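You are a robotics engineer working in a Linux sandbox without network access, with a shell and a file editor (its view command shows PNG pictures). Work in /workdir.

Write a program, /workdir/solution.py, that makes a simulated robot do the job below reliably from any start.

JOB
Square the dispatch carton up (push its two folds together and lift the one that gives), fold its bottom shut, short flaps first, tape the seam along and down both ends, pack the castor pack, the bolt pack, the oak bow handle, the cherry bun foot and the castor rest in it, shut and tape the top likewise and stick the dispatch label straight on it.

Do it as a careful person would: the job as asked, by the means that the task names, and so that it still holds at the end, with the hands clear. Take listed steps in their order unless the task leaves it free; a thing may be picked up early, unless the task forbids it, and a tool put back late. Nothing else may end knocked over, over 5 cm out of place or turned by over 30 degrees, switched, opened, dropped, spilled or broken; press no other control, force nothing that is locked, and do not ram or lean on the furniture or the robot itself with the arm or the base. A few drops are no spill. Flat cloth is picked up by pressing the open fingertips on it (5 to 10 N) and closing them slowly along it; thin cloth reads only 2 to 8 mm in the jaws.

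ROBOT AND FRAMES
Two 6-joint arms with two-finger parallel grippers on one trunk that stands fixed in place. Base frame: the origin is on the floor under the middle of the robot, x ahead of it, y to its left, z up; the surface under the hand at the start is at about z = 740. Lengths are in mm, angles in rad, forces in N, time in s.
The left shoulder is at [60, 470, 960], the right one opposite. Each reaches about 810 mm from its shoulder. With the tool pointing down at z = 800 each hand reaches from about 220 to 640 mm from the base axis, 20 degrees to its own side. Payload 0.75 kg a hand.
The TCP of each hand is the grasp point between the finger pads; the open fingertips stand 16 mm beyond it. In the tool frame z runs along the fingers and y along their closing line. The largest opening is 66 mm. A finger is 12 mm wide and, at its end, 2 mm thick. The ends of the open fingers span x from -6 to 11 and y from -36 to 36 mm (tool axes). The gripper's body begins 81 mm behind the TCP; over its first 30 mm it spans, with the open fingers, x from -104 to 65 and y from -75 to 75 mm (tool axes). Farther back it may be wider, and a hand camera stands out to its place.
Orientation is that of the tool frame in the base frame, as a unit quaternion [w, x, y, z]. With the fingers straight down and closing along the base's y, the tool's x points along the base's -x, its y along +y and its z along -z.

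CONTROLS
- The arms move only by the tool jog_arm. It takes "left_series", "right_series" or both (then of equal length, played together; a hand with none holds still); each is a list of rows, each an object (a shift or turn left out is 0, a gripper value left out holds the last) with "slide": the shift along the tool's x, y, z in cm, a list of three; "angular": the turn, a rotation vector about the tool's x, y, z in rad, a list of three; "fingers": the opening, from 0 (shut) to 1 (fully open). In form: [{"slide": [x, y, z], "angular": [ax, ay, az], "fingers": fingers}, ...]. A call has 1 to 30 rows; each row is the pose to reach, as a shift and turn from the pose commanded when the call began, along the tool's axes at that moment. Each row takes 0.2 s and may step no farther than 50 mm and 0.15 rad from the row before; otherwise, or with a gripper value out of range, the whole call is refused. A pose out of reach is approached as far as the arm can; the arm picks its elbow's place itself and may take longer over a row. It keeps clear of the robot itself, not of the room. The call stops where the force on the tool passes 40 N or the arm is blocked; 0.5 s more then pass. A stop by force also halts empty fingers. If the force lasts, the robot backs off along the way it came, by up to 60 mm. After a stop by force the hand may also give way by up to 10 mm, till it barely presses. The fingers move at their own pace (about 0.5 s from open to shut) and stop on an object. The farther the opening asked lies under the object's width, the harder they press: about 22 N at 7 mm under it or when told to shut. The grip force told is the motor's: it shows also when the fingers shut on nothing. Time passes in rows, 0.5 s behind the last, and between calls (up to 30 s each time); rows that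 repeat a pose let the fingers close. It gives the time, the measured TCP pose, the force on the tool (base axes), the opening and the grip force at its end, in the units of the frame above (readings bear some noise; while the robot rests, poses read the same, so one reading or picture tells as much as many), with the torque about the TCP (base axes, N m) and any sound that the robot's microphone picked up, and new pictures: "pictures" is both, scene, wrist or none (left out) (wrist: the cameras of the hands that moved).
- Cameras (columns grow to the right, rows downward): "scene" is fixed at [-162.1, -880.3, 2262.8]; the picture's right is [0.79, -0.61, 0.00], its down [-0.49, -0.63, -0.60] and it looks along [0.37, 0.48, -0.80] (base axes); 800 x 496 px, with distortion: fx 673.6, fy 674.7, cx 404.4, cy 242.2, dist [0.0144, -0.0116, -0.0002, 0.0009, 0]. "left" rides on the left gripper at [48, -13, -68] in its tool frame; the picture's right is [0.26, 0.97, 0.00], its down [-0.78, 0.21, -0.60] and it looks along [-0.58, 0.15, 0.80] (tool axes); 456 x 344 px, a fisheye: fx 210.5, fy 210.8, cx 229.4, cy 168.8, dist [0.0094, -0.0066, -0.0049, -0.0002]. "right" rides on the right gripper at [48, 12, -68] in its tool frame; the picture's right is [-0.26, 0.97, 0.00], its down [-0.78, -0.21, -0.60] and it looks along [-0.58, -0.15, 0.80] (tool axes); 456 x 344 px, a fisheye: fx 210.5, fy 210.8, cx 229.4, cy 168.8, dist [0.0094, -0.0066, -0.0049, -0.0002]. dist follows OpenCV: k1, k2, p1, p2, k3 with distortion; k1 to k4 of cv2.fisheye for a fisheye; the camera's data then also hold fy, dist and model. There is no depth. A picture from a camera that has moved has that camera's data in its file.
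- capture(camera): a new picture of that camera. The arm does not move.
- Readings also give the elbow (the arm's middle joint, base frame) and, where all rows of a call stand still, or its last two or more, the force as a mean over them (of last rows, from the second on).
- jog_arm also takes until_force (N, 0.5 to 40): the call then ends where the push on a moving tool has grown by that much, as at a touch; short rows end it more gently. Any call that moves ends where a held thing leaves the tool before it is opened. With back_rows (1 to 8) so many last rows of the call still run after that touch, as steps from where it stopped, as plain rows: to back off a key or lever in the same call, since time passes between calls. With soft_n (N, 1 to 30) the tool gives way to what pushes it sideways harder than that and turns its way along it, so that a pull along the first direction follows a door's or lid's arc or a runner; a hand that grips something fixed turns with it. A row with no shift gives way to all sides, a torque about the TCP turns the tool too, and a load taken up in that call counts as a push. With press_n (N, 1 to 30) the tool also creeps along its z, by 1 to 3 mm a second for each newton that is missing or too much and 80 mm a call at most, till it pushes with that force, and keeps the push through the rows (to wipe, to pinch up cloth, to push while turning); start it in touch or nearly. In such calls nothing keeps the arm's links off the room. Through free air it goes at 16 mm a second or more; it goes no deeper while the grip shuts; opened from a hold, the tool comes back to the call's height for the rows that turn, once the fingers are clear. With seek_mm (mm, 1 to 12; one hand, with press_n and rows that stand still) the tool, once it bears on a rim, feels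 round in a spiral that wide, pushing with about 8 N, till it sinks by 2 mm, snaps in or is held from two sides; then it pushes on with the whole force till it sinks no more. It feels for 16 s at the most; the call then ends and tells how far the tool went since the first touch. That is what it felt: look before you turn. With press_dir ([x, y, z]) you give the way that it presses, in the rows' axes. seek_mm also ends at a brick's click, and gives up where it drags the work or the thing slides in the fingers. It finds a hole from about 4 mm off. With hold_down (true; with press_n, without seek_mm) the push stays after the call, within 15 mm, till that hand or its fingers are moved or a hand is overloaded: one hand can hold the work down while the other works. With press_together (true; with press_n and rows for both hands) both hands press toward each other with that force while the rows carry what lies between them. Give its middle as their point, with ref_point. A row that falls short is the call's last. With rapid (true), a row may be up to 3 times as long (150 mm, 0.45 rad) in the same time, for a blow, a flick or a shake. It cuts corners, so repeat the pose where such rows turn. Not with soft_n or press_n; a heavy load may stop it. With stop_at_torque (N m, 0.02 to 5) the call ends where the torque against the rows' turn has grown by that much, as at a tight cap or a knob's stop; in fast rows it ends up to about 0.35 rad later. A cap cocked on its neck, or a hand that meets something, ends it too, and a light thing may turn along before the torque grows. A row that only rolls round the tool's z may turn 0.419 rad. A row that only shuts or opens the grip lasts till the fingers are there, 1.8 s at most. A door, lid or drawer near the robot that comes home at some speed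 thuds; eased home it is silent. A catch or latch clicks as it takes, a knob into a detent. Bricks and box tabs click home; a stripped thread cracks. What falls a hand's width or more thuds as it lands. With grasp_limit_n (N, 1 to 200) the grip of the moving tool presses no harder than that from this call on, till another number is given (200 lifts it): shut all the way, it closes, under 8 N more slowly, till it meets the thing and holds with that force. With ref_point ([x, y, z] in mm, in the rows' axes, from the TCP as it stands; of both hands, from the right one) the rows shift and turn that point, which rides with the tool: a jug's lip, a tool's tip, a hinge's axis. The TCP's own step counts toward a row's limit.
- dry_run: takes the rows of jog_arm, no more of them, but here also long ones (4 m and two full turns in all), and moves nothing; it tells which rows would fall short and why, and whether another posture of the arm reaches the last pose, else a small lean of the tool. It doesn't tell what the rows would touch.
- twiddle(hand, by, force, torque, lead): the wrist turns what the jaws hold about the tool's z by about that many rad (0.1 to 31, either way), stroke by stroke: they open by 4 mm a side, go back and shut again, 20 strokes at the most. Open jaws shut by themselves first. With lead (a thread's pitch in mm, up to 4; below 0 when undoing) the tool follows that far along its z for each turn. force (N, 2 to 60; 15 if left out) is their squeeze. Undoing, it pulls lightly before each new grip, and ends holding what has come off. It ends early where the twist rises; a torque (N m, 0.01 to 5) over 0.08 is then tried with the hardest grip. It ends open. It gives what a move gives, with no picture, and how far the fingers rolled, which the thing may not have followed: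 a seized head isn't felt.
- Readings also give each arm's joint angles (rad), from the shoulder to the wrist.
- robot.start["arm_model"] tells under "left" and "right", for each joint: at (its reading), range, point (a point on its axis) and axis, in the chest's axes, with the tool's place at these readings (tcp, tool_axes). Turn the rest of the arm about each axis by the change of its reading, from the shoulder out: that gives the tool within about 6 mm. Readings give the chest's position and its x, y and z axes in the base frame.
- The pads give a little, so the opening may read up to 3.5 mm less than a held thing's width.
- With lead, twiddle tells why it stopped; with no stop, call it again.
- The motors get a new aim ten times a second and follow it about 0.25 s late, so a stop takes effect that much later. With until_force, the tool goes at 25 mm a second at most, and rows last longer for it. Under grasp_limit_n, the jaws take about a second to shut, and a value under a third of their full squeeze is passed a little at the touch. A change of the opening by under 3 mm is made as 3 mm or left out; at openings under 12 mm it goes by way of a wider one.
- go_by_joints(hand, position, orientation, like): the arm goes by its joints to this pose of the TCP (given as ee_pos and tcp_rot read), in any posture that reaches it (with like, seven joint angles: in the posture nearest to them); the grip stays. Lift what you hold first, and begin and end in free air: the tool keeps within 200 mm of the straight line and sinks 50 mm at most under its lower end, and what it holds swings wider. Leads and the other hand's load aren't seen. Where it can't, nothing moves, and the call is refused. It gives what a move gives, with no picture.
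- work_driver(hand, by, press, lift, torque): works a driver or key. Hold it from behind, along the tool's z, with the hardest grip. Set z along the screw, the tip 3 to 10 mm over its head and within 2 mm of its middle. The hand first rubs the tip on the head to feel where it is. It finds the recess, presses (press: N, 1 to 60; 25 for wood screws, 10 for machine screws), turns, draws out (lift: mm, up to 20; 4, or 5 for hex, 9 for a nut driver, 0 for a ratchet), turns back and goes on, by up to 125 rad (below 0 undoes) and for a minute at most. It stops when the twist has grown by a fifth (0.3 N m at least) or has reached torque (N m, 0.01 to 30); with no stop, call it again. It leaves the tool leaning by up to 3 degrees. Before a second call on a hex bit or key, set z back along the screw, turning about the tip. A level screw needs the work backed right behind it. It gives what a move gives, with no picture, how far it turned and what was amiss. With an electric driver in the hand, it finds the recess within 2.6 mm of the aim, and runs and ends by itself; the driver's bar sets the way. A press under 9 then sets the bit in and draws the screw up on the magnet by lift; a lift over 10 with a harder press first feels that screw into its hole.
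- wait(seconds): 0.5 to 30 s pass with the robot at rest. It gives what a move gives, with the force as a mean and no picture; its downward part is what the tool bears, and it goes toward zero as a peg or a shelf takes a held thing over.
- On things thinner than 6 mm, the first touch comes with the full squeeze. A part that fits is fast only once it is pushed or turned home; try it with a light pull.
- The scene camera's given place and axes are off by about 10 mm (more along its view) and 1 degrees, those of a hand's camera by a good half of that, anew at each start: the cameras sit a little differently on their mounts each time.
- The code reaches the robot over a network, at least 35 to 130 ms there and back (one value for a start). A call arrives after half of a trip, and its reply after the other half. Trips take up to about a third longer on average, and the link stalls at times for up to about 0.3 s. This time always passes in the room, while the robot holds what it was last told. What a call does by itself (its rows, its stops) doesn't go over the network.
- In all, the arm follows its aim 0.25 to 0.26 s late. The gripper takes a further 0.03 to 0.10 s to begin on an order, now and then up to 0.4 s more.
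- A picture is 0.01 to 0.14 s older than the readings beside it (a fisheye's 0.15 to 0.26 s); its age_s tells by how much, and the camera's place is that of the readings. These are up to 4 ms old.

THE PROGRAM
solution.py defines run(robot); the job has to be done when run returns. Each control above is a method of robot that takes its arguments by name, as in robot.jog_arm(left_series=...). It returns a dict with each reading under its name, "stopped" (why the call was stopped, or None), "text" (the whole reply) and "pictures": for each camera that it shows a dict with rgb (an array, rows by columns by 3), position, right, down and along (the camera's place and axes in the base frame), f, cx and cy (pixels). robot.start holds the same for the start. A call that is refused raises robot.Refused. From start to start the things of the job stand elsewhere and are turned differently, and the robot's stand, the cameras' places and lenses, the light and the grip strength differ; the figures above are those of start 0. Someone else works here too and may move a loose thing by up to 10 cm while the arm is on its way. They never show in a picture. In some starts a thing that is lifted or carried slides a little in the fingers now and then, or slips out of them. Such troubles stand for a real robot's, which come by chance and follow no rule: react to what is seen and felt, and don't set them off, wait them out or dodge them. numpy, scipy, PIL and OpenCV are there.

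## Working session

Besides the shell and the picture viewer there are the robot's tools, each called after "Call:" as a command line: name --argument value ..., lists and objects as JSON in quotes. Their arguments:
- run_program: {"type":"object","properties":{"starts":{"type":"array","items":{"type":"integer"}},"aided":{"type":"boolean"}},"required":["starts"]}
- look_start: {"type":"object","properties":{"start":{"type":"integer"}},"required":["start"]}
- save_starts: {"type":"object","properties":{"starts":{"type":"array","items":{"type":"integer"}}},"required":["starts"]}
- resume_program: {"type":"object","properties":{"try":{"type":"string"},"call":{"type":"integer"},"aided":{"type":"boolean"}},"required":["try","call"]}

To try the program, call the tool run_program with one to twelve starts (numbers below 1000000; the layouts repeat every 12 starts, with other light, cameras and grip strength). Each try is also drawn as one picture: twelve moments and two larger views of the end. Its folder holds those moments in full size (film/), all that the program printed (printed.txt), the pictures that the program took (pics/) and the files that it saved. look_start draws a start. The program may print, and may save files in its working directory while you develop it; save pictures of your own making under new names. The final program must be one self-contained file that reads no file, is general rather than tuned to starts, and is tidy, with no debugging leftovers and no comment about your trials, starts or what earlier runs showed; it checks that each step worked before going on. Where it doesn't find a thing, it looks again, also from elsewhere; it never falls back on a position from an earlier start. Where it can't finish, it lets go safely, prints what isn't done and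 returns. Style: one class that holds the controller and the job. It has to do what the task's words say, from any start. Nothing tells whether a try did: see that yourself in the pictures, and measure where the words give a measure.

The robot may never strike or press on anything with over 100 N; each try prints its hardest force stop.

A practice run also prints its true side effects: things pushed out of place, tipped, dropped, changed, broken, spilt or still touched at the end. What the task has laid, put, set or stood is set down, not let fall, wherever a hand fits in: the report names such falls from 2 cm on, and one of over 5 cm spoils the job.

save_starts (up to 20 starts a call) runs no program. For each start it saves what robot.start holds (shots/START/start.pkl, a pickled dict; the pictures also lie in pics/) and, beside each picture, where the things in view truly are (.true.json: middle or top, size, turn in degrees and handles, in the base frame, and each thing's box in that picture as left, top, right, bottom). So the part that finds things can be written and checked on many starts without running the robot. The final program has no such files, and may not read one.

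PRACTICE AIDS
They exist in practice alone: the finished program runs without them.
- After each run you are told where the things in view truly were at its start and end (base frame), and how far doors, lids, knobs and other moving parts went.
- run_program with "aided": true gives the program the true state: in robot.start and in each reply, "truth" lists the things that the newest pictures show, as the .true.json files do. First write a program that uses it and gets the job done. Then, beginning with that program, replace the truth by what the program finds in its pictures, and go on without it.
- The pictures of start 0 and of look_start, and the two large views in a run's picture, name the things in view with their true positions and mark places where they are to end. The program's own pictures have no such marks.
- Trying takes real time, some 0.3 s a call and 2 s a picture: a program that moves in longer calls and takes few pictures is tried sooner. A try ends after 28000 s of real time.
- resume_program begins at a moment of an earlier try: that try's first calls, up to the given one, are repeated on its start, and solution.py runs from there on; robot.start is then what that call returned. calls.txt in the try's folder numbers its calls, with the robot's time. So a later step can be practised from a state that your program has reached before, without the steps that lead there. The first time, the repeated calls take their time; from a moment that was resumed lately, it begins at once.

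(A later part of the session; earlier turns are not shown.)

View /tmp/a.png

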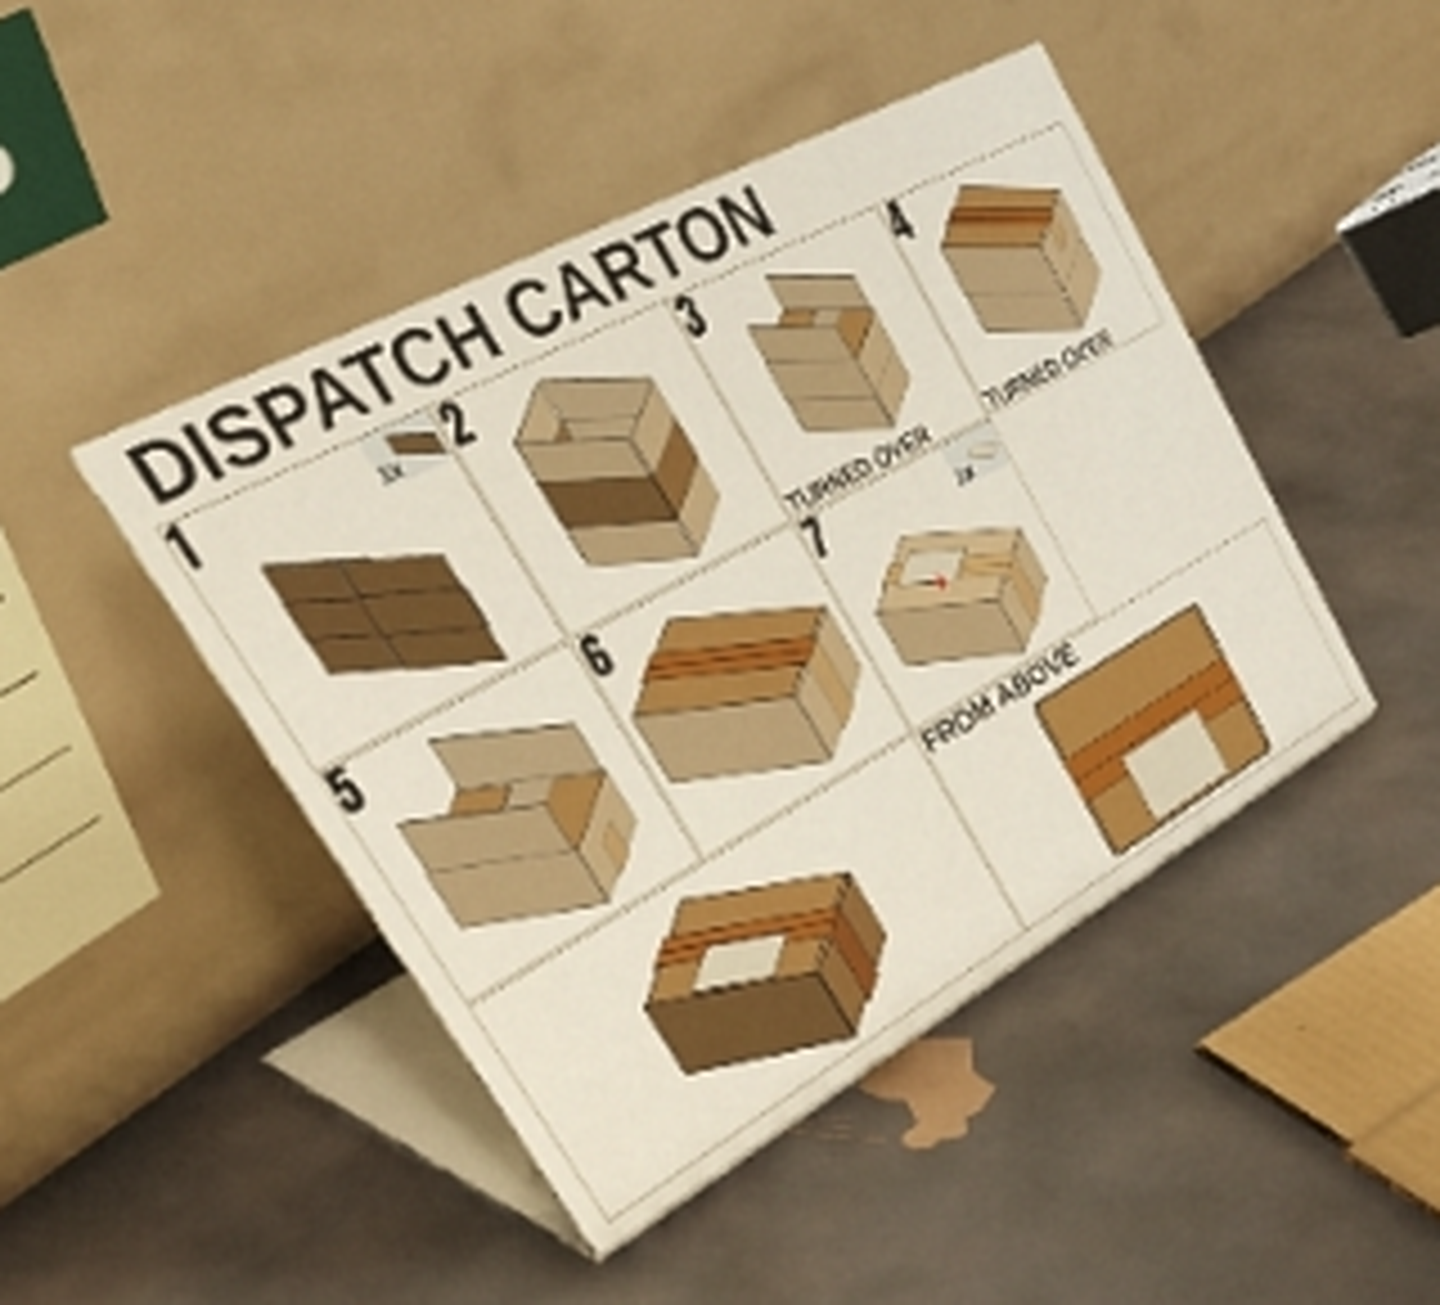

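```bash
cd /workdir; python3 -c "
import json,pickle,numpy as np
for i in range(12):
    T={}
    for c in ['scene','left','right']:
        for t in json.load(open(f'shots/{i}/pics/000_{c}.true.json'))['things']: T[t['name']]=t
    d=pickle.load(open(f'shots/{i}/start.pkl','rb'))
    print('---',i,d['left_ee_pos'],d['right_ee_pos'],d['pictures']['scene']['position'],d['pictures']['scene']['f'])
    for n,t in sorted(T.items()):
        if 'flap' in n or 'left wall' in n or 'right wall' in n: continue
        if 'centre' not in t: print('  ',t); continue
        print('  ',n,*[t.get(k,'') for k in ['centre','size','yaw','axis','pivot','now']])
" | sed 's/\.0\b//g'
```

```text
--- 0 [342.6, 239.5, 991.6] [350.4, -19.9, 984.3] [-162.1 -880.3 2262.8] 673.6
   bolt pack [565, 266, 755] [75, 48, 30] -123   
   castor pack [459, 400, 757] [85, 45, 34] 156   
   castor rest [324, 363, 749] [50, 50, 19] -139   
   cherry bun foot [670, 282, 759] [54, 54, 38] -176   
   dispatch carton back wall [427, -107, 752]   [-0.96, 0.27, 0] [395, -222, 750] 178
   dispatch label [462, -498, 815] [76, 114, 0] -86   
   oak bow handle [423, 285, 755] [110, 16, 30] 104   
--- 1 [347, 304.6, 990.8] [343.7, -76.5, 976.1] [  59.   486.2 1676.6] 578.3
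   bolt pack [493, 248, 755] [75, 48, 30] 21   
   castor pack [605, 327, 757] [85, 45, 34] 137   
   castor rest [387, 275, 749] [50, 50, 19] 28   
   cherry bun foot [310, 375, 759] [54, 54, 38] -11   
   dispatch carton [424, 24, 742] [240, 101, 4] -74   
   dispatch carton back wall [472, -139, 752]   [-0.96, -0.28, 0] [506, -254, 750] 178
   {'name': 'dispatch carton inside', 'top': [381, 11, 828], 'size': [228, 158], 'yaw': -74}
   dispatch label [418, -533, 815] [76, 114, 0] -76   
   oak bow handle [442, 413, 755] [110, 16, 30] 50   
--- 2 [322.2, 266.8, 1073.8] [276.7, -82.4, 1074.1] [ 132.2  765.2 1424.5] 631.3
   bolt pack [555, 387, 755] [75, 48, 30] 56   
   castor pack [547, 270, 757] [85, 45, 34] 11   
   castor rest [354, 338, 749] [50, 50, 19] 138   
   cherry bun foot [360, 216, 759] [54, 54, 38] -51   
   dispatch carton [503, 18, 742] [240, 101, 4] -106   
   dispatch carton back wall [455, -145, 752]   [-0.96, 0.28, 0] [421, -260, 750] 178
   {'name': 'dispatch carton inside', 'top': [460, 31, 828], 'size': [228, 158], 'yaw': -106}
   dispatch label [678, -512, 815] [76, 114, 0] -82   
   oak bow handle [427, 295, 755] [110, 16, 30] -97   
--- 3 [358.5, 215.9, 1060.6] [337.6, -102.1, 1031.6] [ 162.5 1239.3 2017.6] 673.6
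   bolt pack [469, 292, 755] [75, 48, 30] 47   
   castor pack [646, 286, 757] [85, 45, 34] -155   
   castor rest [377, 318, 749] [50, 50, 19] 26   
   cherry bun foot [372, 220, 759] [54, 54, 38] -95   
   dispatch carton [491, 16, 742] [240, 101, 4] -111   
   dispatch carton back wall [429, -142, 752]   [-0.93, 0.36, 0] [386, -254, 750] 178
   {'name': 'dispatch carton inside', 'top': [449, 32, 828], 'size': [228, 158], 'yaw': -111}
   dispatch label [580, -527, 815] [76, 114, 0] -94   
   oak bow handle [533, 409, 755] [110, 16, 30] 169   
--- 4 [392.7, 333.2, 1004.3] [286.9, -17.7, 1045.9] [ -14.7  403.4 1639. ] 578.8
   bolt pack [626, 336, 755] [75, 48, 30] -111   
   castor pack [517, 269, 757] [85, 45, 34] 110   
   castor rest [265, 303, 749] [50, 50, 19] -136   
   cherry bun foot [358, 230, 759] [54, 54, 38] 155   
   dispatch carton [408, 36, 742] [240, 101, 4] -96   
   dispatch carton back wall [390, -133, 752]   [-0.99, 0.1, 0] [377, -252, 750] 178
   {'name': 'dispatch carton inside', 'top': [363, 40, 828], 'size': [228, 158], 'yaw': -96}
   dispatch label [411, -520, 815] [76, 114, 0] -85   
   oak bow handle [408, 376, 755] [110, 16, 30] 41   
--- 5 [390.2, 286.7, 1019.8] [349.5, -30.1, 989.5] [  12.1 1164.2 2114.3] 673.6
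   bolt pack [571, 263, 755] [75, 48, 30] 15   
   castor pack [416, 231, 757] [85, 45, 34] 28   
   castor rest [375, 312, 749] [50, 50, 19] -89   
   cherry bun foot [645, 377, 759] [54, 54, 38] -87   
   dispatch carton [445, 53, 742] [240, 101, 4] -92   
   dispatch carton back wall [438, -117, 752]   [-1, 0.04, 0] [433, -237, 750] 178
   {'name': 'dispatch carton inside', 'top': [401, 55, 828], 'size': [228, 158], 'yaw': -92}
   dispatch label [630, -521, 815] [76, 114, 0] -92   
   oak bow handle [515, 415, 755] [110, 16, 30] -36   
--- 6 [305.3, 180.6, 1075.3] [285, -43.9, 1064.2] [ 206.   781.8 1376.3] 585.6
   bolt pack [554, 308, 755] [75, 48, 30] 55   
   castor pack [709, 243, 757] [85, 45, 34] -111   
   castor rest [327, 278, 749] [50, 50, 19] -41   
   cherry bun foot [407, 397, 759] [54, 54, 38] -148   
   dispatch carton [490, 40, 742] [240, 101, 4] -90   
   dispatch carton back wall [490, -130, 752]   [-1, 0, 0] [490, -250, 750] 178
   {'name': 'dispatch carton inside', 'top': [445, 40, 828], 'size': [228, 158], 'yaw': -90}
   dispatch label [575, -490, 815] [76, 114, 0] -90   
   oak bow handle [440, 267, 755] [110, 16, 30] -149   
--- 7 [359.9, 329.6, 1067] [350.1, -25.1, 992.8] [-130.7  656.5 1930.5] 673.6
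   bolt pack [363, 249, 755] [75, 48, 30] 115   
   castor pack [464, 357, 757] [85, 45, 34] 163   
   castor rest [571, 243, 749] [50, 50, 19] 67   
   cherry bun foot [489, 244, 759] [54, 54, 38] -170   
   dispatch carton [386, 64, 742] [240, 101, 4] -89   
   dispatch carton back wall [389, -105, 752]   [-1, -0.01, 0] [390, -225, 750] 178
   {'name': 'dispatch carton inside', 'top': [342, 64, 828], 'size': [228, 158], 'yaw': -89}
   dispatch label [606, -395, 815] [76, 114, 0] -95   
   oak bow handle [298, 413, 755] [110, 16, 30] -171   
--- 8 [357.2, 218.5, 1040.3] [346.2, -64.3, 1008.3] [ 362.2 -620.7 1702.6] 402.9
   bolt pack [538, 231, 755] [75, 48, 30] -165   
   castor pack [655, 288, 757] [85, 45, 34] 87   
   castor rest [401, 347, 749] [50, 50, 19] -48   
   cherry bun foot [507, 446, 759] [54, 54, 38] 22   
   dispatch carton back wall [478, -124, 752]   [-0.97, -0.23, 0] [505, -241, 750] 178
   {'name': 'dispatch carton inside', 'top': [396, 31, 828], 'size': [228, 158], 'yaw': -77}
   dispatch label [547, -513, 815] [76, 114, 0] -88   
   oak bow handle [416, 266, 755] [110, 16, 30] 16   
--- 9 [356, 219.5, 1056.9] [349.1, -41.4, 1012.2] [ 387.6 -616.9 1735.6] 539.4
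   bolt pack [426, 306, 755] [75, 48, 30] 176   
   castor pack [703, 250, 757] [85, 45, 34] 24   
   castor rest [582, 293, 749] [50, 50, 19] 8   
   cherry bun foot [686, 160, 759] [54, 54, 38] 110   
   dispatch carton back wall [483, -99, 752]   [-1, 0.03, 0] [479, -219, 750] 178
   {'name': 'dispatch carton inside', 'top': [444, 72, 828], 'size': [228, 158], 'yaw': -92}
   dispatch label [738, -459, 815] [76, 114, 0] -74   
   oak bow handle [503, 432, 755] [110, 16, 30] -30   
--- 10 [422.7, 317.3, 1049.2] [279.3, -72, 1055.2] [ 182.1 -630.3 1648.9] 477.7
   bolt pack [482, 369, 755] [75, 48, 30] -172   
   castor pack [640, 226, 757] [85, 45, 34] 125   
   castor rest [356, 353, 749] [50, 50, 19] -173   
   cherry bun foot [325, 225, 759] [54, 54, 38] -90   
   dispatch carton [440, 40, 742] [240, 101, 4] -90   
   dispatch carton back wall [440, -130, 752]   [-1, 0, 0] [440, -250, 750] 178
   {'name': 'dispatch carton inside', 'top': [395, 40, 828], 'size': [228, 158], 'yaw': -90}
   dispatch label [525, -490, 815] [76, 114, 0] -90   
   oak bow handle [429, 223, 755] [110, 16, 30] -171   
--- 11 [458, 356.4, 987.9] [281.2, -63.2, 1057.6] [ -23.8  569.7 1967.9] 673.6
   bolt pack [466, 283, 755] [75, 48, 30] -44   
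   castor pack [683, 342, 757] [85, 45, 34] -152   
   castor rest [366, 281, 749] [50, 50, 19] -48   
   cherry bun foot [538, 418, 759] [54, 54, 38] 165   
   dispatch carton [474, 10, 742] [240, 101, 4] -102   
   dispatch carton back wall [439, -157, 752]   [-0.98, 0.2, 0] [415, -274, 750] 178
   {'name': 'dispatch carton inside', 'top': [430, 19, 828], 'size': [228, 158], 'yaw': -102}
   dispatch label [444, -547, 815] [76, 114, 0] -63   
   oak bow handle [673, 146, 755] [110, 16, 30] -48   
```

Call:
look_start --start 9

```text
t: 0.0
left_ee_pos: [356.0, 219.5, 1056.9]
left_tcp_rot: [-0.008, 0.002, 1.0, 0.007]
left_force: [0.8, -1.1, 0.8]
left_torque: [0.0, 0.01, 0.0]
left_grip_width: 65.9
left_finger_force: 0.0
left_joint angles: [0.703, 0.11, 0.0, 1.445, 0.0, 1.607, 0.698]
left_elbow: [130.1, 411.0, 1252.0]
right_ee_pos: [349.1, -41.4, 1012.2]
right_tcp_rot: [-0.007, -0.004, 1.0, -0.01]
right_force: [-0.3, -0.7, -0.3]
right_torque: [-0.01, 0.01, 0.01]
right_grip_width: 65.9
right_finger_force: 0.1
right_joint angles: [0.977, 0.632, 0.0, 0.789, 0.002, 1.745, 0.969]
right_elbow: [185.9, -283.0, 1167.0]
chest position: [-0.0, 0.0, 960.1]
chest axes: [[1.0, 0.0, 0.0], [0.0, 1.0, 0.0], [0.0, 0.0, 1.0]]
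pictures: runs/002_start9/pics/000_scene.png, runs/002_start9/pics/000_right.png, runs/002_start9/pics/000_left.png
```

```bash
cd /workdir; ls -R runs; python3 -c "
from PIL import Image
import pickle
M=Image.new('RGB',(1800,1500))
for k,(i,b) in enumerate([(9,(400,280,660,480)),(10,(380,300,640,496)),(8,(390,300,620,490)),(6,(360,30,560,170)),(3,(340,90,500,220)),(5,(360,70,520,210))]):
    im=Image.fromarray(pickle.load(open(f'/workdir/shots/{i}/start.pkl','rb'))['pictures']['scene']['rgb']).crop(b)
    s=min(900/im.width,500/im.height)
    M.paste(im.resize((int(im.width*s),int(im.height*s)),Image.LANCZOS),((k%2)*900,(k//2)*500))
M.save('/tmp/a.png')"; cat shots/10/pics/000_scene.true.json
```

```text
runs:
002_start9

runs/002_start9:
pics

runs/002_start9/pics:
000_left.json
000_left.png
000_right.json
000_right.png
000_scene.json
000_scene.png
{"time_s": 0.0, "things": [{"name": "dispatch carton", "centre": [440.0, 40.0, 742.0], "size": [240.0, 101.0, 4.0], "yaw": -90.0, "tilt": 0, "foot_top_z": [740.0, 743.0]}, {"name": "castor pack", "centre": [640.0, 226.0, 757.0], "size": [85.0, 45.0, 34.0], "yaw": 125.0, "tilt": 0, "foot_top_z": [740.0, 774.0], "box": [421, 145, 457, 175]}, {"name": "dispatch carton inside", "top": [395.0, 40.0, 828.0], "size": [228.0, 158.0], "yaw": -90.0}, {"name": "bolt pack", "centre": [482.0, 369.0, 755.0], "size": [75.0, 48.0, 30.0], "yaw": -172.0, "tilt": 0, "foot_top_z": [740.0, 770.0], "box": [351, 137, 383, 155]}, {"name": "oak bow handle", "centre": [429.0, 223.0, 755.0], "size": [110.0, 16.0, 30.0], "yaw": -171.0, "tilt": 0, "foot_top_z": [740.0, 770.0], "box": [346, 168, 385, 193]}, {"name": "cherry bun foot", "centre": [325.0, 225.0, 759.0], "size": [54.0, 54.0, 38.0], "yaw": -90.0, "tilt": 0, "foot_top_z": [740.0, 778.0], "box":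 [325, 193, 336, 200]}, {"name": "castor rest", "centre": [356.0, 353.0, 749.0], "size": [50.0, 50.0, 19.0], "yaw": -173.0, "tilt": 0, "foot_top_z": [740.0, 759.0], "box": [319, 157, 334, 166]}, {"name": "dispatch label", "centre": [525.0, -490.0, 815.0], "size": [76.0, 114.0, 0.0], "yaw": -90.0, "tilt": 0, "foot_top_z": [814.0, 816.0], "box": [508, 386, 588, 452]}, {"name": "dispatch carton back bottom flap", "centre": [346.0, -130.0, 752.0], "handles": [[311.0, -169.0, 752.0]], "moves": "turns", "axis": [0.0, -1.0, 0.0], "pivot": [389.0, -130.0, 752.0], "now": 0.0, "shut_open": [90.0, 0.0], "box": [347, 254, 420, 354]}, {"name": "dispatch carton right bottom flap", "centre": [350.0, -165.0, 745.0], "handles": [[315.0, -138.0, 744.0]], "moves": "turns", "axis": [0.0, 1.0, -0.03], "pivot": [393.0, -165.0, 745.0], "now": -0.0, "shut_open": [90.0, 0.0], "box": [383, 340, 420, 354]}, {"name": "dispatch carton front bottom flap", "centre": [346.0, 40.0, 742.0], "handles": [[311.0, 79.0, 742.0]], "moves": "turns", "axis": [0.0, 1.0, 0.0], "pivot": [389.0, 40.0, 742.0], "now": 0.0, "shut_open": [90.0, 0.0], "box": [327, 214, 381, 290]}, {"name": "dispatch carton left bottom flap", "centre": [350.0, 75.0, 749.0], "handles": [[315.0, 48.0, 750.0]], "moves": "turns", "axis": [0.0, -1.0, 0.03], "pivot": [393.0, 75.0, 749.0], "now": 0.0, "shut_open": [90.0, 0.0], "box": [328, 205, 382, 263]}, {"name": "dispatch carton back wall", "centre": [440.0, -130.0, 752.0], "moves": "turns", "axis": [-1.0, 0.0, 0.0], "pivot": [440.0, -250.0, 750.0], "now": 178.0, "shut_open": [90.0, 0.0], "box": [381, 241, 466, 341]}, {"name": "dispatch carton right wall", "centre": [440.0, -165.0, 745.0], "moves": "turns", "axis": [-1.0, 0.0, 0.0], "pivot": [440.0, -80.0, 743.0], "now": 2.0, "shut_open": [90.0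, 0.0], "box": [423, 327, 463, 341]}, {"name": "dispatch carton left wall", "centre": [440.0, 75.0, 749.0], "moves": "turns", "axis": [-1.0, 0.0, 0.0], "pivot": [440.0, -10.0, 750.0], "now": 2.0, "shut_open": [90.0, 0.0], "box": [360, 194, 420, 252]}, {"name": "dispatch carton back top flap", "centre": [534.0, -130.0, 752.0], "handles": [[569.0, -130.0, 752.0]], "moves": "turns", "axis": [0.0, 1.0, 0.0], "pivot": [491.0, -130.0, 752.0], "now": 0.0, "shut_open": [90.0, 0.0], "box": [422, 232, 501, 324]}]}
```

View /tmp/a.png

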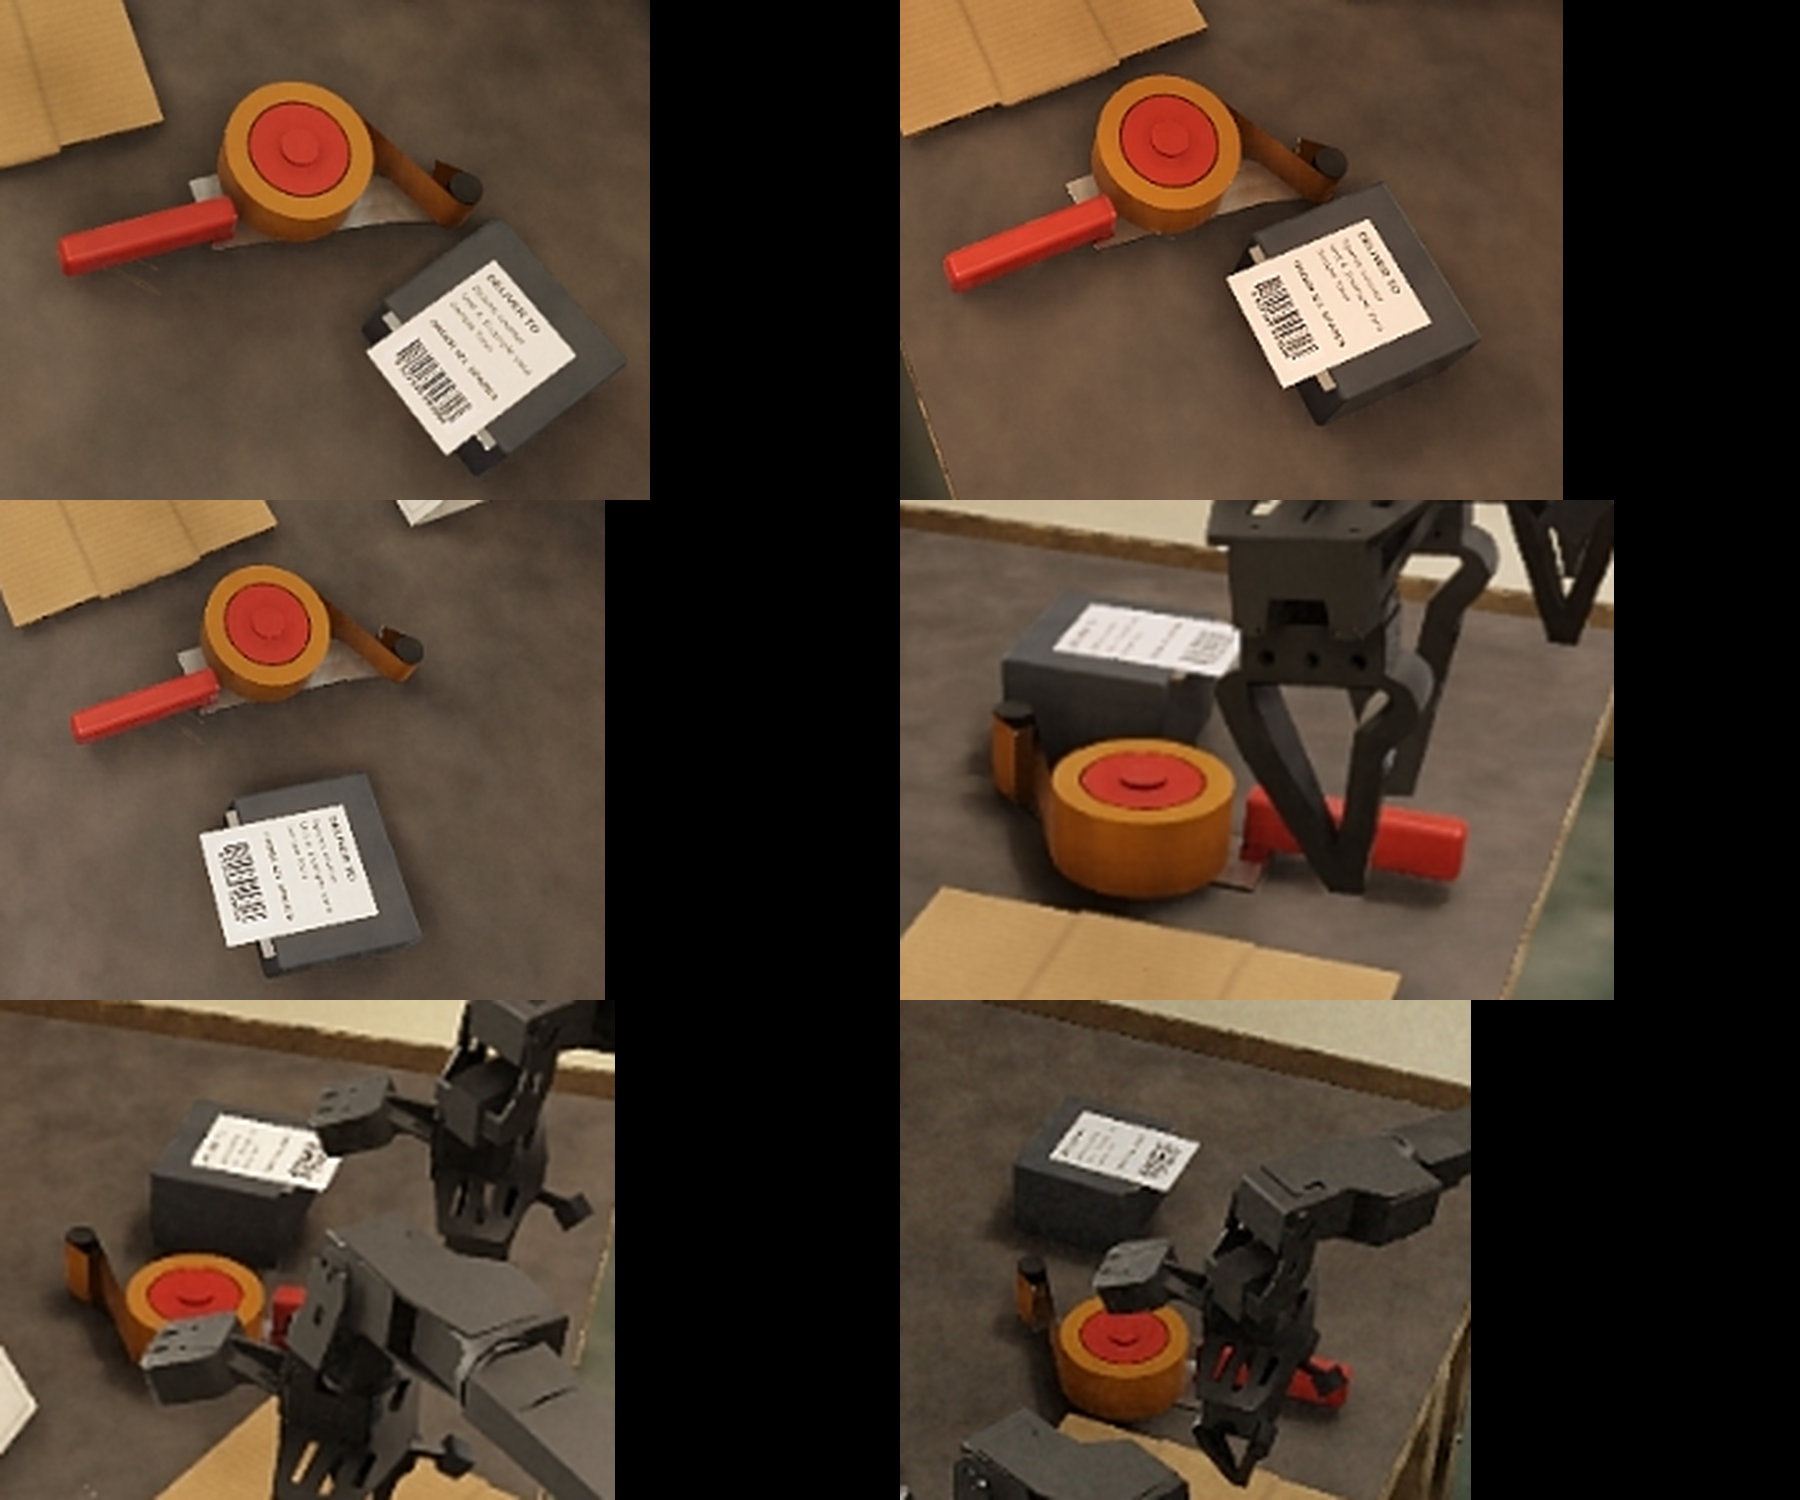

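View /workdir/runs/002_start9/pics/000_scene.png

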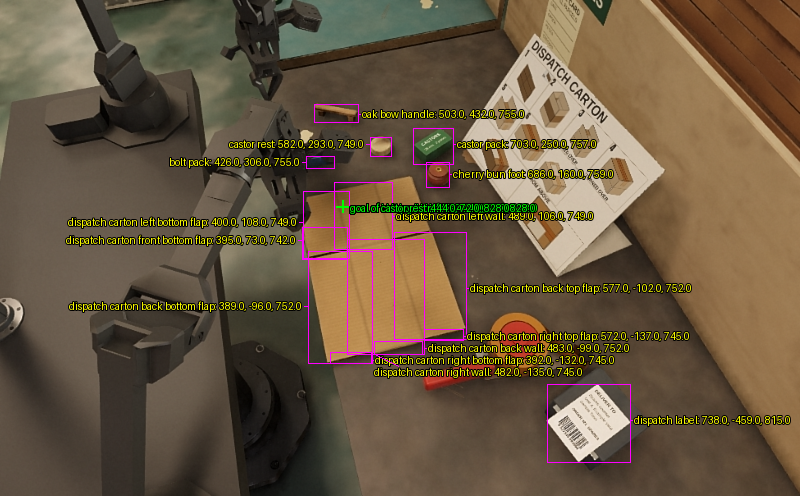

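```bash
mkdir -p /workdir/dev && cd /workdir && cat > dev/core.py <<'EOF'
import numpy as np, cv2, pickle, json
from scipy.spatial.transform import Rotation as Rot
np.set_printoptions(precision=1, suppress=True, linewidth=200)
def unit(v):
    v=np.asarray(v,float); return v/np.linalg.norm(v)
def rv(v): return Rot.from_rotvec(np.asarray(v,float)).as_matrix()
def vr(R): return Rot.from_matrix(R).as_rotvec()
def q2m(q): return Rot.from_quat([q[1],q[2],q[3],q[0]]).as_matrix()
def m2q(R):
    q=Rot.from_matrix(R).as_quat(); return [float(q[3]),float(q[0]),float(q[1]),float(q[2])]
def frame(z,y):
    z=unit(z); y=np.asarray(y,float); y=unit(y-z*(y@z)); return np.column_stack([np.cross(y,z),y,z])
def Rz(d): return rv([0,0,np.radians(d)])
def Rx(d): return rv([np.radians(d),0,0])
def Ry(d): return rv([0,np.radians(d),0])
DOWN=frame([0,0,-1],[0,1,0])
def V(*a): return np.array(a,float)

class Bot:
    def __init__(s,robot):
        s.r=robot; s.last=robot.start; s.n=0
        s.cmd={h:s.pose(h) for h in('left','right')}
        s.log=[]
    def pose(s,h): return np.array(s.last[h+'_ee_pos'],float),q2m(s.last[h+'_tcp_rot'])
    def took(s,r):
        s.last={**s.last,**r}; s.n+=1; return r
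    def show(s,tag=''):
        o=f'[{s.n}] {tag} t={s.last["t"]:.1f}'
        for h in('left','right'):
            p,R=s.pose(h); c,C=s.cmd[h]
            o+=f'\n    {h[0]} p={p} err={p-c} rerr={np.degrees(vr(R@C.T))} F={V(*s.last[h+"_force"])} g={s.last[h+"_grip_width"]}'
        if s.last.get('stopped'): o+='\n    STOP '+str(s.last['stopped'])
        print(o)
    def go(s,h,p,R,like=None):
        kw={} if like is None else {'like':like}
        r=s.took(s.r.go_by_joints(hand=h,position=[float(x) for x in p],orientation=m2q(R),**kw)); s.cmd[h]=(V(*p),R); return r
    def rows(s,h,path):
        p0,R0=s.cmd[h]; out=[]
        for p,R,g in path:
            row={'slide':[float(x) for x in R0.T@(p-p0)/10],'angular':[float(x) for x in vr(R0.T@R)]}
            if g is not None: row['fingers']=float(g)
            out.append(row)
        return out
    def play(s,paths,**kw):
        n=max(len(p) for p in paths.values())
        for i in range(0,n,30):
            a={}
            for h,p in paths.items():
                p=list(p)+[p[-1]]*(n-len(p)); a[h]=p[i:i+30]
            r=s.took(s.r.jog_arm(**{h+'_series':s.rows(h,p) for h,p in a.items()},**kw))
            for h,p in a.items(): s.cmd[h]=(p[-1][0],p[-1][1])
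            if r['stopped']:
                for h in a: s.cmd[h]=s.pose(h)
                break
        return r
    def line(s,a,b,g=None,step=30,turn=0.12,n=None):
        w=vr(b[1]@a[1].T)
        n=n or max(1,int(np.ceil(max(np.linalg.norm(b[0]-a[0])/step,np.linalg.norm(w)/turn))))
        return [(a[0]+(b[0]-a[0])*k/n,rv(w*k/n)@a[1],g) for k in range(1,n+1)]
    def move(s,h,p=None,R=None,g=None,step=30,**kw):
        c=s.cmd[h]
        return s.play({h:s.line(c,(c[0] if p is None else V(*p),c[1] if R is None else R),g,step)},**kw)
    def cap(s,c):
        r=s.r.capture(camera=c); s.n+=1; s.truth=r.get('truth'); return r['pictures'][c]
EOF
cat > dev/mk.sh <<'EOF'
#!/bin/bash
cd /workdir; cat "$@" > solution.py; python3 -m py_compile solution.py && echo ok
EOF
chmod +x dev/mk.sh
cat > dev/e1.py <<'EOF'
def run(robot):
    import os,time
    print(os.getcwd(), [a for a in dir(robot) if not a.startswith('_')])
    b=Bot(robot); b.show('start')
    r=b.go('left',(300,350,1050),DOWN); print(r['text']); b.show()
    r=b.go('right',(430,-340,900),DOWN); b.show()
    r=b.r.capture(camera='right'); print(r.keys()); print(r['text'][:600]); print(str(r.get('truth'))[:300])
    r=b.move('right',(560,-340,850)); print(r['text']); b.show(); b.cap('right')
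    b.move('right',(600,-350,830),DOWN@Ry(30)); b.show(); b.cap('right')
    b.move('right',(520,-300,900),DOWN); b.show()
    b.move('right',(560,-270,800),frame([0.3,-1,-0.6],[1,0,0])); b.show(); b.cap('right')
    b.move('right',(450,-300,900),DOWN); b.show()
    b.move('right',(420,-490,830),frame([1,0,-0.5],[0,1,0])); b.show(); b.cap('right'); b.cap('scene')
EOF
dev/mk.sh dev/core.py dev/e1.py
```

```text
ok
```

Call:
run_program --starts '[10]' --aided true

```text
start 10: the program ran to its end; ended at 18 s after 14 calls; force stops 0; side effects: none; picture: runs/003_start10/film.png
truly, at the start (base frame, mm): dispatch carton middle [440.0, 40.0, 742.0], turned -90.0 degrees; castor pack middle [640.0, 226.0, 757.0], turned 125.0 degrees; dispatch carton inside top [395.0, 40.0, 828.0], turned -90.0 degrees; bolt pack middle [482.0, 369.0, 755.0], turned -172.0 degrees; oak bow handle middle [429.0, 223.0, 755.0], turned -171.0 degrees; cherry bun foot middle [325.0, 225.0, 759.0], turned -90.0 degrees; castor rest middle [356.0, 353.0, 749.0], turned -173.0 degrees; dispatch label middle [525.0, -490.0, 815.0], turned -90.0 degrees; dispatch carton back bottom flap middle [346.0, -130.0, 752.0], turned to 0.0 degrees (shut 90.0, open 0.0); dispatch carton right bottom flap middle [350.0, -165.0, 745.0], turned to -0.0 degrees (shut 90.0, open 0.0); dispatch carton front bottom flap middle [346.0, 40.0, 742.0], turned to 0.0 degrees (shut 90.0, open 0.0); dispatch carton left bottom flap middle [350.0, 75.0, 749.0], turned to 0.0 degrees (shut 90.0, open 0.0); dispatch carton back wall middle [440.0, -130.0, 752.0], turned to 178.0 degrees (shut 90.0, open 0.0); dispatch carton right wall middle [440.0, -165.0, 745.0], turned to 2.0 degrees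 (shut 90.0, open 0.0); dispatch carton left wall middle [440.0, 75.0, 749.0], turned to 2.0 degrees (shut 90.0, open 0.0); dispatch carton back top flap middle [534.0, -130.0, 752.0], turned to 0.0 degrees (shut 90.0, open 0.0)
truly, at the end (base frame, mm): dispatch carton middle [440.0, 40.0, 742.0], turned -90.0 degrees; castor pack middle [640.0, 226.0, 757.0], turned 125.0 degrees; dispatch carton inside top [395.0, 40.0, 828.0], turned -90.0 degrees; bolt pack middle [482.0, 369.0, 755.0], turned -172.0 degrees; oak bow handle middle [429.0, 223.0, 755.0], turned -171.0 degrees; cherry bun foot middle [325.0, 225.0, 759.0], turned -90.0 degrees; castor rest middle [356.0, 353.0, 749.0], turned -173.0 degrees; dispatch label middle [525.0, -490.0, 815.0], turned -90.0 degrees; red tape gun middle [440.0, -359.0, 769.0], turned 4.0 degrees; label feeder middle [551.0, -490.0, 777.0], turned -90.0 degrees; dispatch carton right wall middle [440.0, -165.0, 745.0], turned to 2.0 degrees (shut 90.0, open 0.0); dispatch carton right bottom flap middle [350.0, -165.0, 745.0], turned to -0.0 degrees (shut 90.0, open 0.0); dispatch carton right top flap middle [530.0, -165.0, 745.0], turned to -0.0 degrees (shut 90.0, open 0.0); dispatch carton back wall middle [440.0, -130.0, 752.0], turned to 178.0 degrees (shut 90.0, open 0.0); dispatch carton back bottom flap middle [346.0, -130.0, 752.0], turned to 0.0 degrees (shut 90.0, open 0.0); dispatch carton back top flap middle [534.0, -130.0, 752.0], turned to 0.0 degrees (shut 90.0, open 0.0)
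truly, parts that move: dispatch carton back bottom flap turns from 90 (shut) to 0 (open) degrees: 0 at the start, 0 to 0 on the way, 0 at the end; dispatch carton right bottom flap turns from 90 (shut) to 0 (open) degrees: -0 at the start, -0 to -0 on the way, -0 at the end; dispatch carton front bottom flap turns from 90 (shut) to 0 (open) degrees: 0 at the start, 0 to 0 on the way, 0 at the end; dispatch carton left bottom flap turns from 90 (shut) to 0 (open) degrees: 0 at the start, 0 to 0 on the way, 0 at the end; dispatch carton back wall turns from 90 (shut) to 0 (open) degrees: 178 at the start, 178 to 178 on the way, 178 at the end; dispatch carton right wall turns from 90 (shut) to 0 (open) degrees: 2 at the start, 2 to 2 on the way, 2 at the end; dispatch carton left wall turns from 90 (shut) to 0 (open) degrees: 2 at the start, 2 to 2 on the way, 2 at the end; dispatch carton back top flap turns from 90 (shut) to 0 (open) degrees: 0 at the start, 0 to 0 on the way, 0 at the end
[ 428.  -339.3  889.8] err=[ -2.    0.7 -10.2] rerr=[-0.5  1.4 -0.1] F=[ 1.4  2.  -0.6] g=66.0
dict_keys(['stopped', 'text', 'taken', 'truth', 'pictures'])
taken
[{'name': 'dispatch carton', 'centre': [440.0, 40.0, 742.0], 'size': [240.0, 101.0, 4.0], 'yaw': -90.0, 'tilt': 0, 'foot_top_z': [740.0, 743.0]}, {'name': 'castor pack', 'centre': [640.0, 226.0, 757.0], 'size': [85.0, 45.0, 34.0], 'yaw': 125.0, 'tilt': 0, 'foot_top_z': [740.0, 774.0]}, {'name': 'dis
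t: 4.7
left_ee_pos: [301.0, 351.0, 1045.5]
left_tcp_rot: [-0.008, 0.001, 1.0, 0.004]
left_force: [1.8, -0.2, 1.3]
left_torque: [-0.03, 0.05, -0.03]
left_grip_width: 66.0
left_finger_force: 0.1
left_joint angles: [0.459, -0.284, 0.0, 1.92, 0.0, 1.524, 0.457]
left_elbow: [36.1, 482.0, 1265.1]
right_ee_pos: [553.6, -339.6, 842.2]
right_tcp_rot: [-0.01, -0.001, 1.0, -0.003]
right_force: [-4.6, -1.9, 0.2]
right_torque: [-0.01, -0.04, -0.06]
right_grip_width: 66.0
right_finger_force: 0.1
right_joint angles: [0.258, 0.689, 0.0, 1.265, 0.0, 1.211, 0.257]
right_elbow: [288.8, -408.9, 1153.9]
right joints allow a turn about the tool's z of: [2.793, -3.316]
chest position: [0.1, -0.0, 959.9]
chest axes: [[1.0, 0.0, 0.0], [0.0, 1.0, 0.0], [0.0, 0.0, 1.0]]
[3]  t=4.7
    l p=[ 301.   351.  1045.5] err=[ 1.   1.  -4.5] rerr=[ 0.5  0.9 -0.1] F=[ 1.8 -0.2  1.3] g=66.0
    r p=[ 553.6 -339.6  842.2] err=[-6.4  0.4 -7.8] rerr=[-0.3  1.1  0.1] F=[-4.6 -1.9  0.2] g=66.0
[5]  t=6.2
    l p=[ 300.9  351.  1045.3] err=[ 0.9  1.  -4.7] rerr=[ 0.5  0.9 -0.1] F=[ 1.6 -0.8  0.4] g=66.0
    r p=[ 583.6 -343.1  831.7] err=[-16.4   6.9   1.7] rerr=[ -0.2 -11.2   0.3] F=[-2.7 -0.1  0.4] g=66.0
[7]  t=8.1
    l p=[ 300.7  351.  1045.2] err=[ 0.7  1.  -4.8] rerr=[ 0.5  0.9 -0.1] F=[ 1.3 -0.6  0. ] g=66.0
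    r p=[ 490.6 -298.3  876.6] err=[-29.4   1.7 -23.4] rerr=[-0.3 -9.6  0.1] F=[ 3.   1.6 -0.4] g=66.0
[8]  t=11.7
    l p=[ 300.4  351.  1045.1] err=[ 0.4  1.  -4.9] rerr=[ 0.5  0.9 -0.1] F=[ 1.1 -0.7  0.7] g=66.0
    r p=[ 547.7 -273.1  789.1] err=[-12.3  -3.1 -10.9] rerr=[-0.4 -9.9  0.1] F=[-3.2 -3.4  0.7] g=66.0
[10]  t=15.4
    l p=[ 300.1  351.  1045. ] err=[ 0.1  1.  -5. ] rerr=[ 0.5  0.9 -0.1] F=[ 2.2 -0.5  0.9] g=66.0
    r p=[ 420.9 -295.5  863.7] err=[-29.1   4.5 -36.3] rerr=[ -0.9 -10.4   0.1] F=[ 1.9  1.2 -1.3] g=66.0
[11]  t=17.9
    l p=[ 300.   351.  1044.9] err=[ 0.   1.  -5.1] rerr=[ 0.5  0.9 -0.1] F=[0.7 0.  0.1] g=66.0
    r p=[ 411.7 -427.1  824.9] err=[-8.3 62.9 -5.1] rerr=[-2.   7.7  0.5] F=[0.1 0.6 2.4] g=66.0
```

```bash
cd /workdir; ls runs/003_start10 runs/003_start10/pics; head -3 runs/003_start10/printed.txt; cat runs/003_start10/calls.txt | cut -c1-200
cat > dev/mont.py <<'EOF'
import sys,glob
from PIL import Image, ImageDraw
def mont(files,cols=3,w=600,out='/tmp/a.png',crop=None):
    ims=[Image.open(f).convert('RGB') for f in files]
    if crop: ims=[i.crop(crop) for i in ims]
    ims=[i.resize((w,int(i.height*w/i.width)),Image.LANCZOS) for i in ims]
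    h=max(i.height for i in ims); rows=(len(ims)+cols-1)//cols
    M=Image.new('RGB',(w*cols,h*rows))
    for k,(i,f) in enumerate(zip(ims,files)):
        ImageDraw.Draw(i).text((3,3),f.split('/')[-1],fill=(255,255,0)); M.paste(i,((k%cols)*w,(k//cols)*h))
    M.save(out)
if __name__=='__main__':
    mont(sys.argv[3:],int(sys.argv[1]),int(sys.argv[2]))
EOF
python3 dev/mont.py 2 800 $(ls runs/003_start10/pics/*.png | grep -v 000_)
```

```text
runs/003_start10:
calls.txt
film
film.png
pics
printed.txt
solution.py

runs/003_start10/pics:
000_left.json
000_left.png
000_right.json
000_right.png
000_scene.json
000_scene.png
003_right.json
003_right.png
005_right.json
005_right.png
008_right.json
008_right.png
012_right.json
012_right.png
016_right.json
016_right.png
017_scene.json
017_scene.png
/workdir/runs/003_start10 ['Refused', 'start']
[0] start t=0.0
    l p=[ 422.7  317.3 1049.2] err=[0. 0. 0.] rerr=[0. 0. 0.] F=[-0.6 -0.6  0.2] g=66.0
1 1.3 s go_by_joints
2 2.9 s go_by_joints
3 3.0 s capture
4 4.7 s jog_arm
5 4.8 s capture
6 6.2 s jog_arm
7 6.4 s capture
8 8.1 s jog_arm
9 11.7 s jog_arm
10 11.8 s capture
11 15.4 s jog_arm
12 17.9 s jog_arm
13 18.1 s capture
14 18.2 s capture
```

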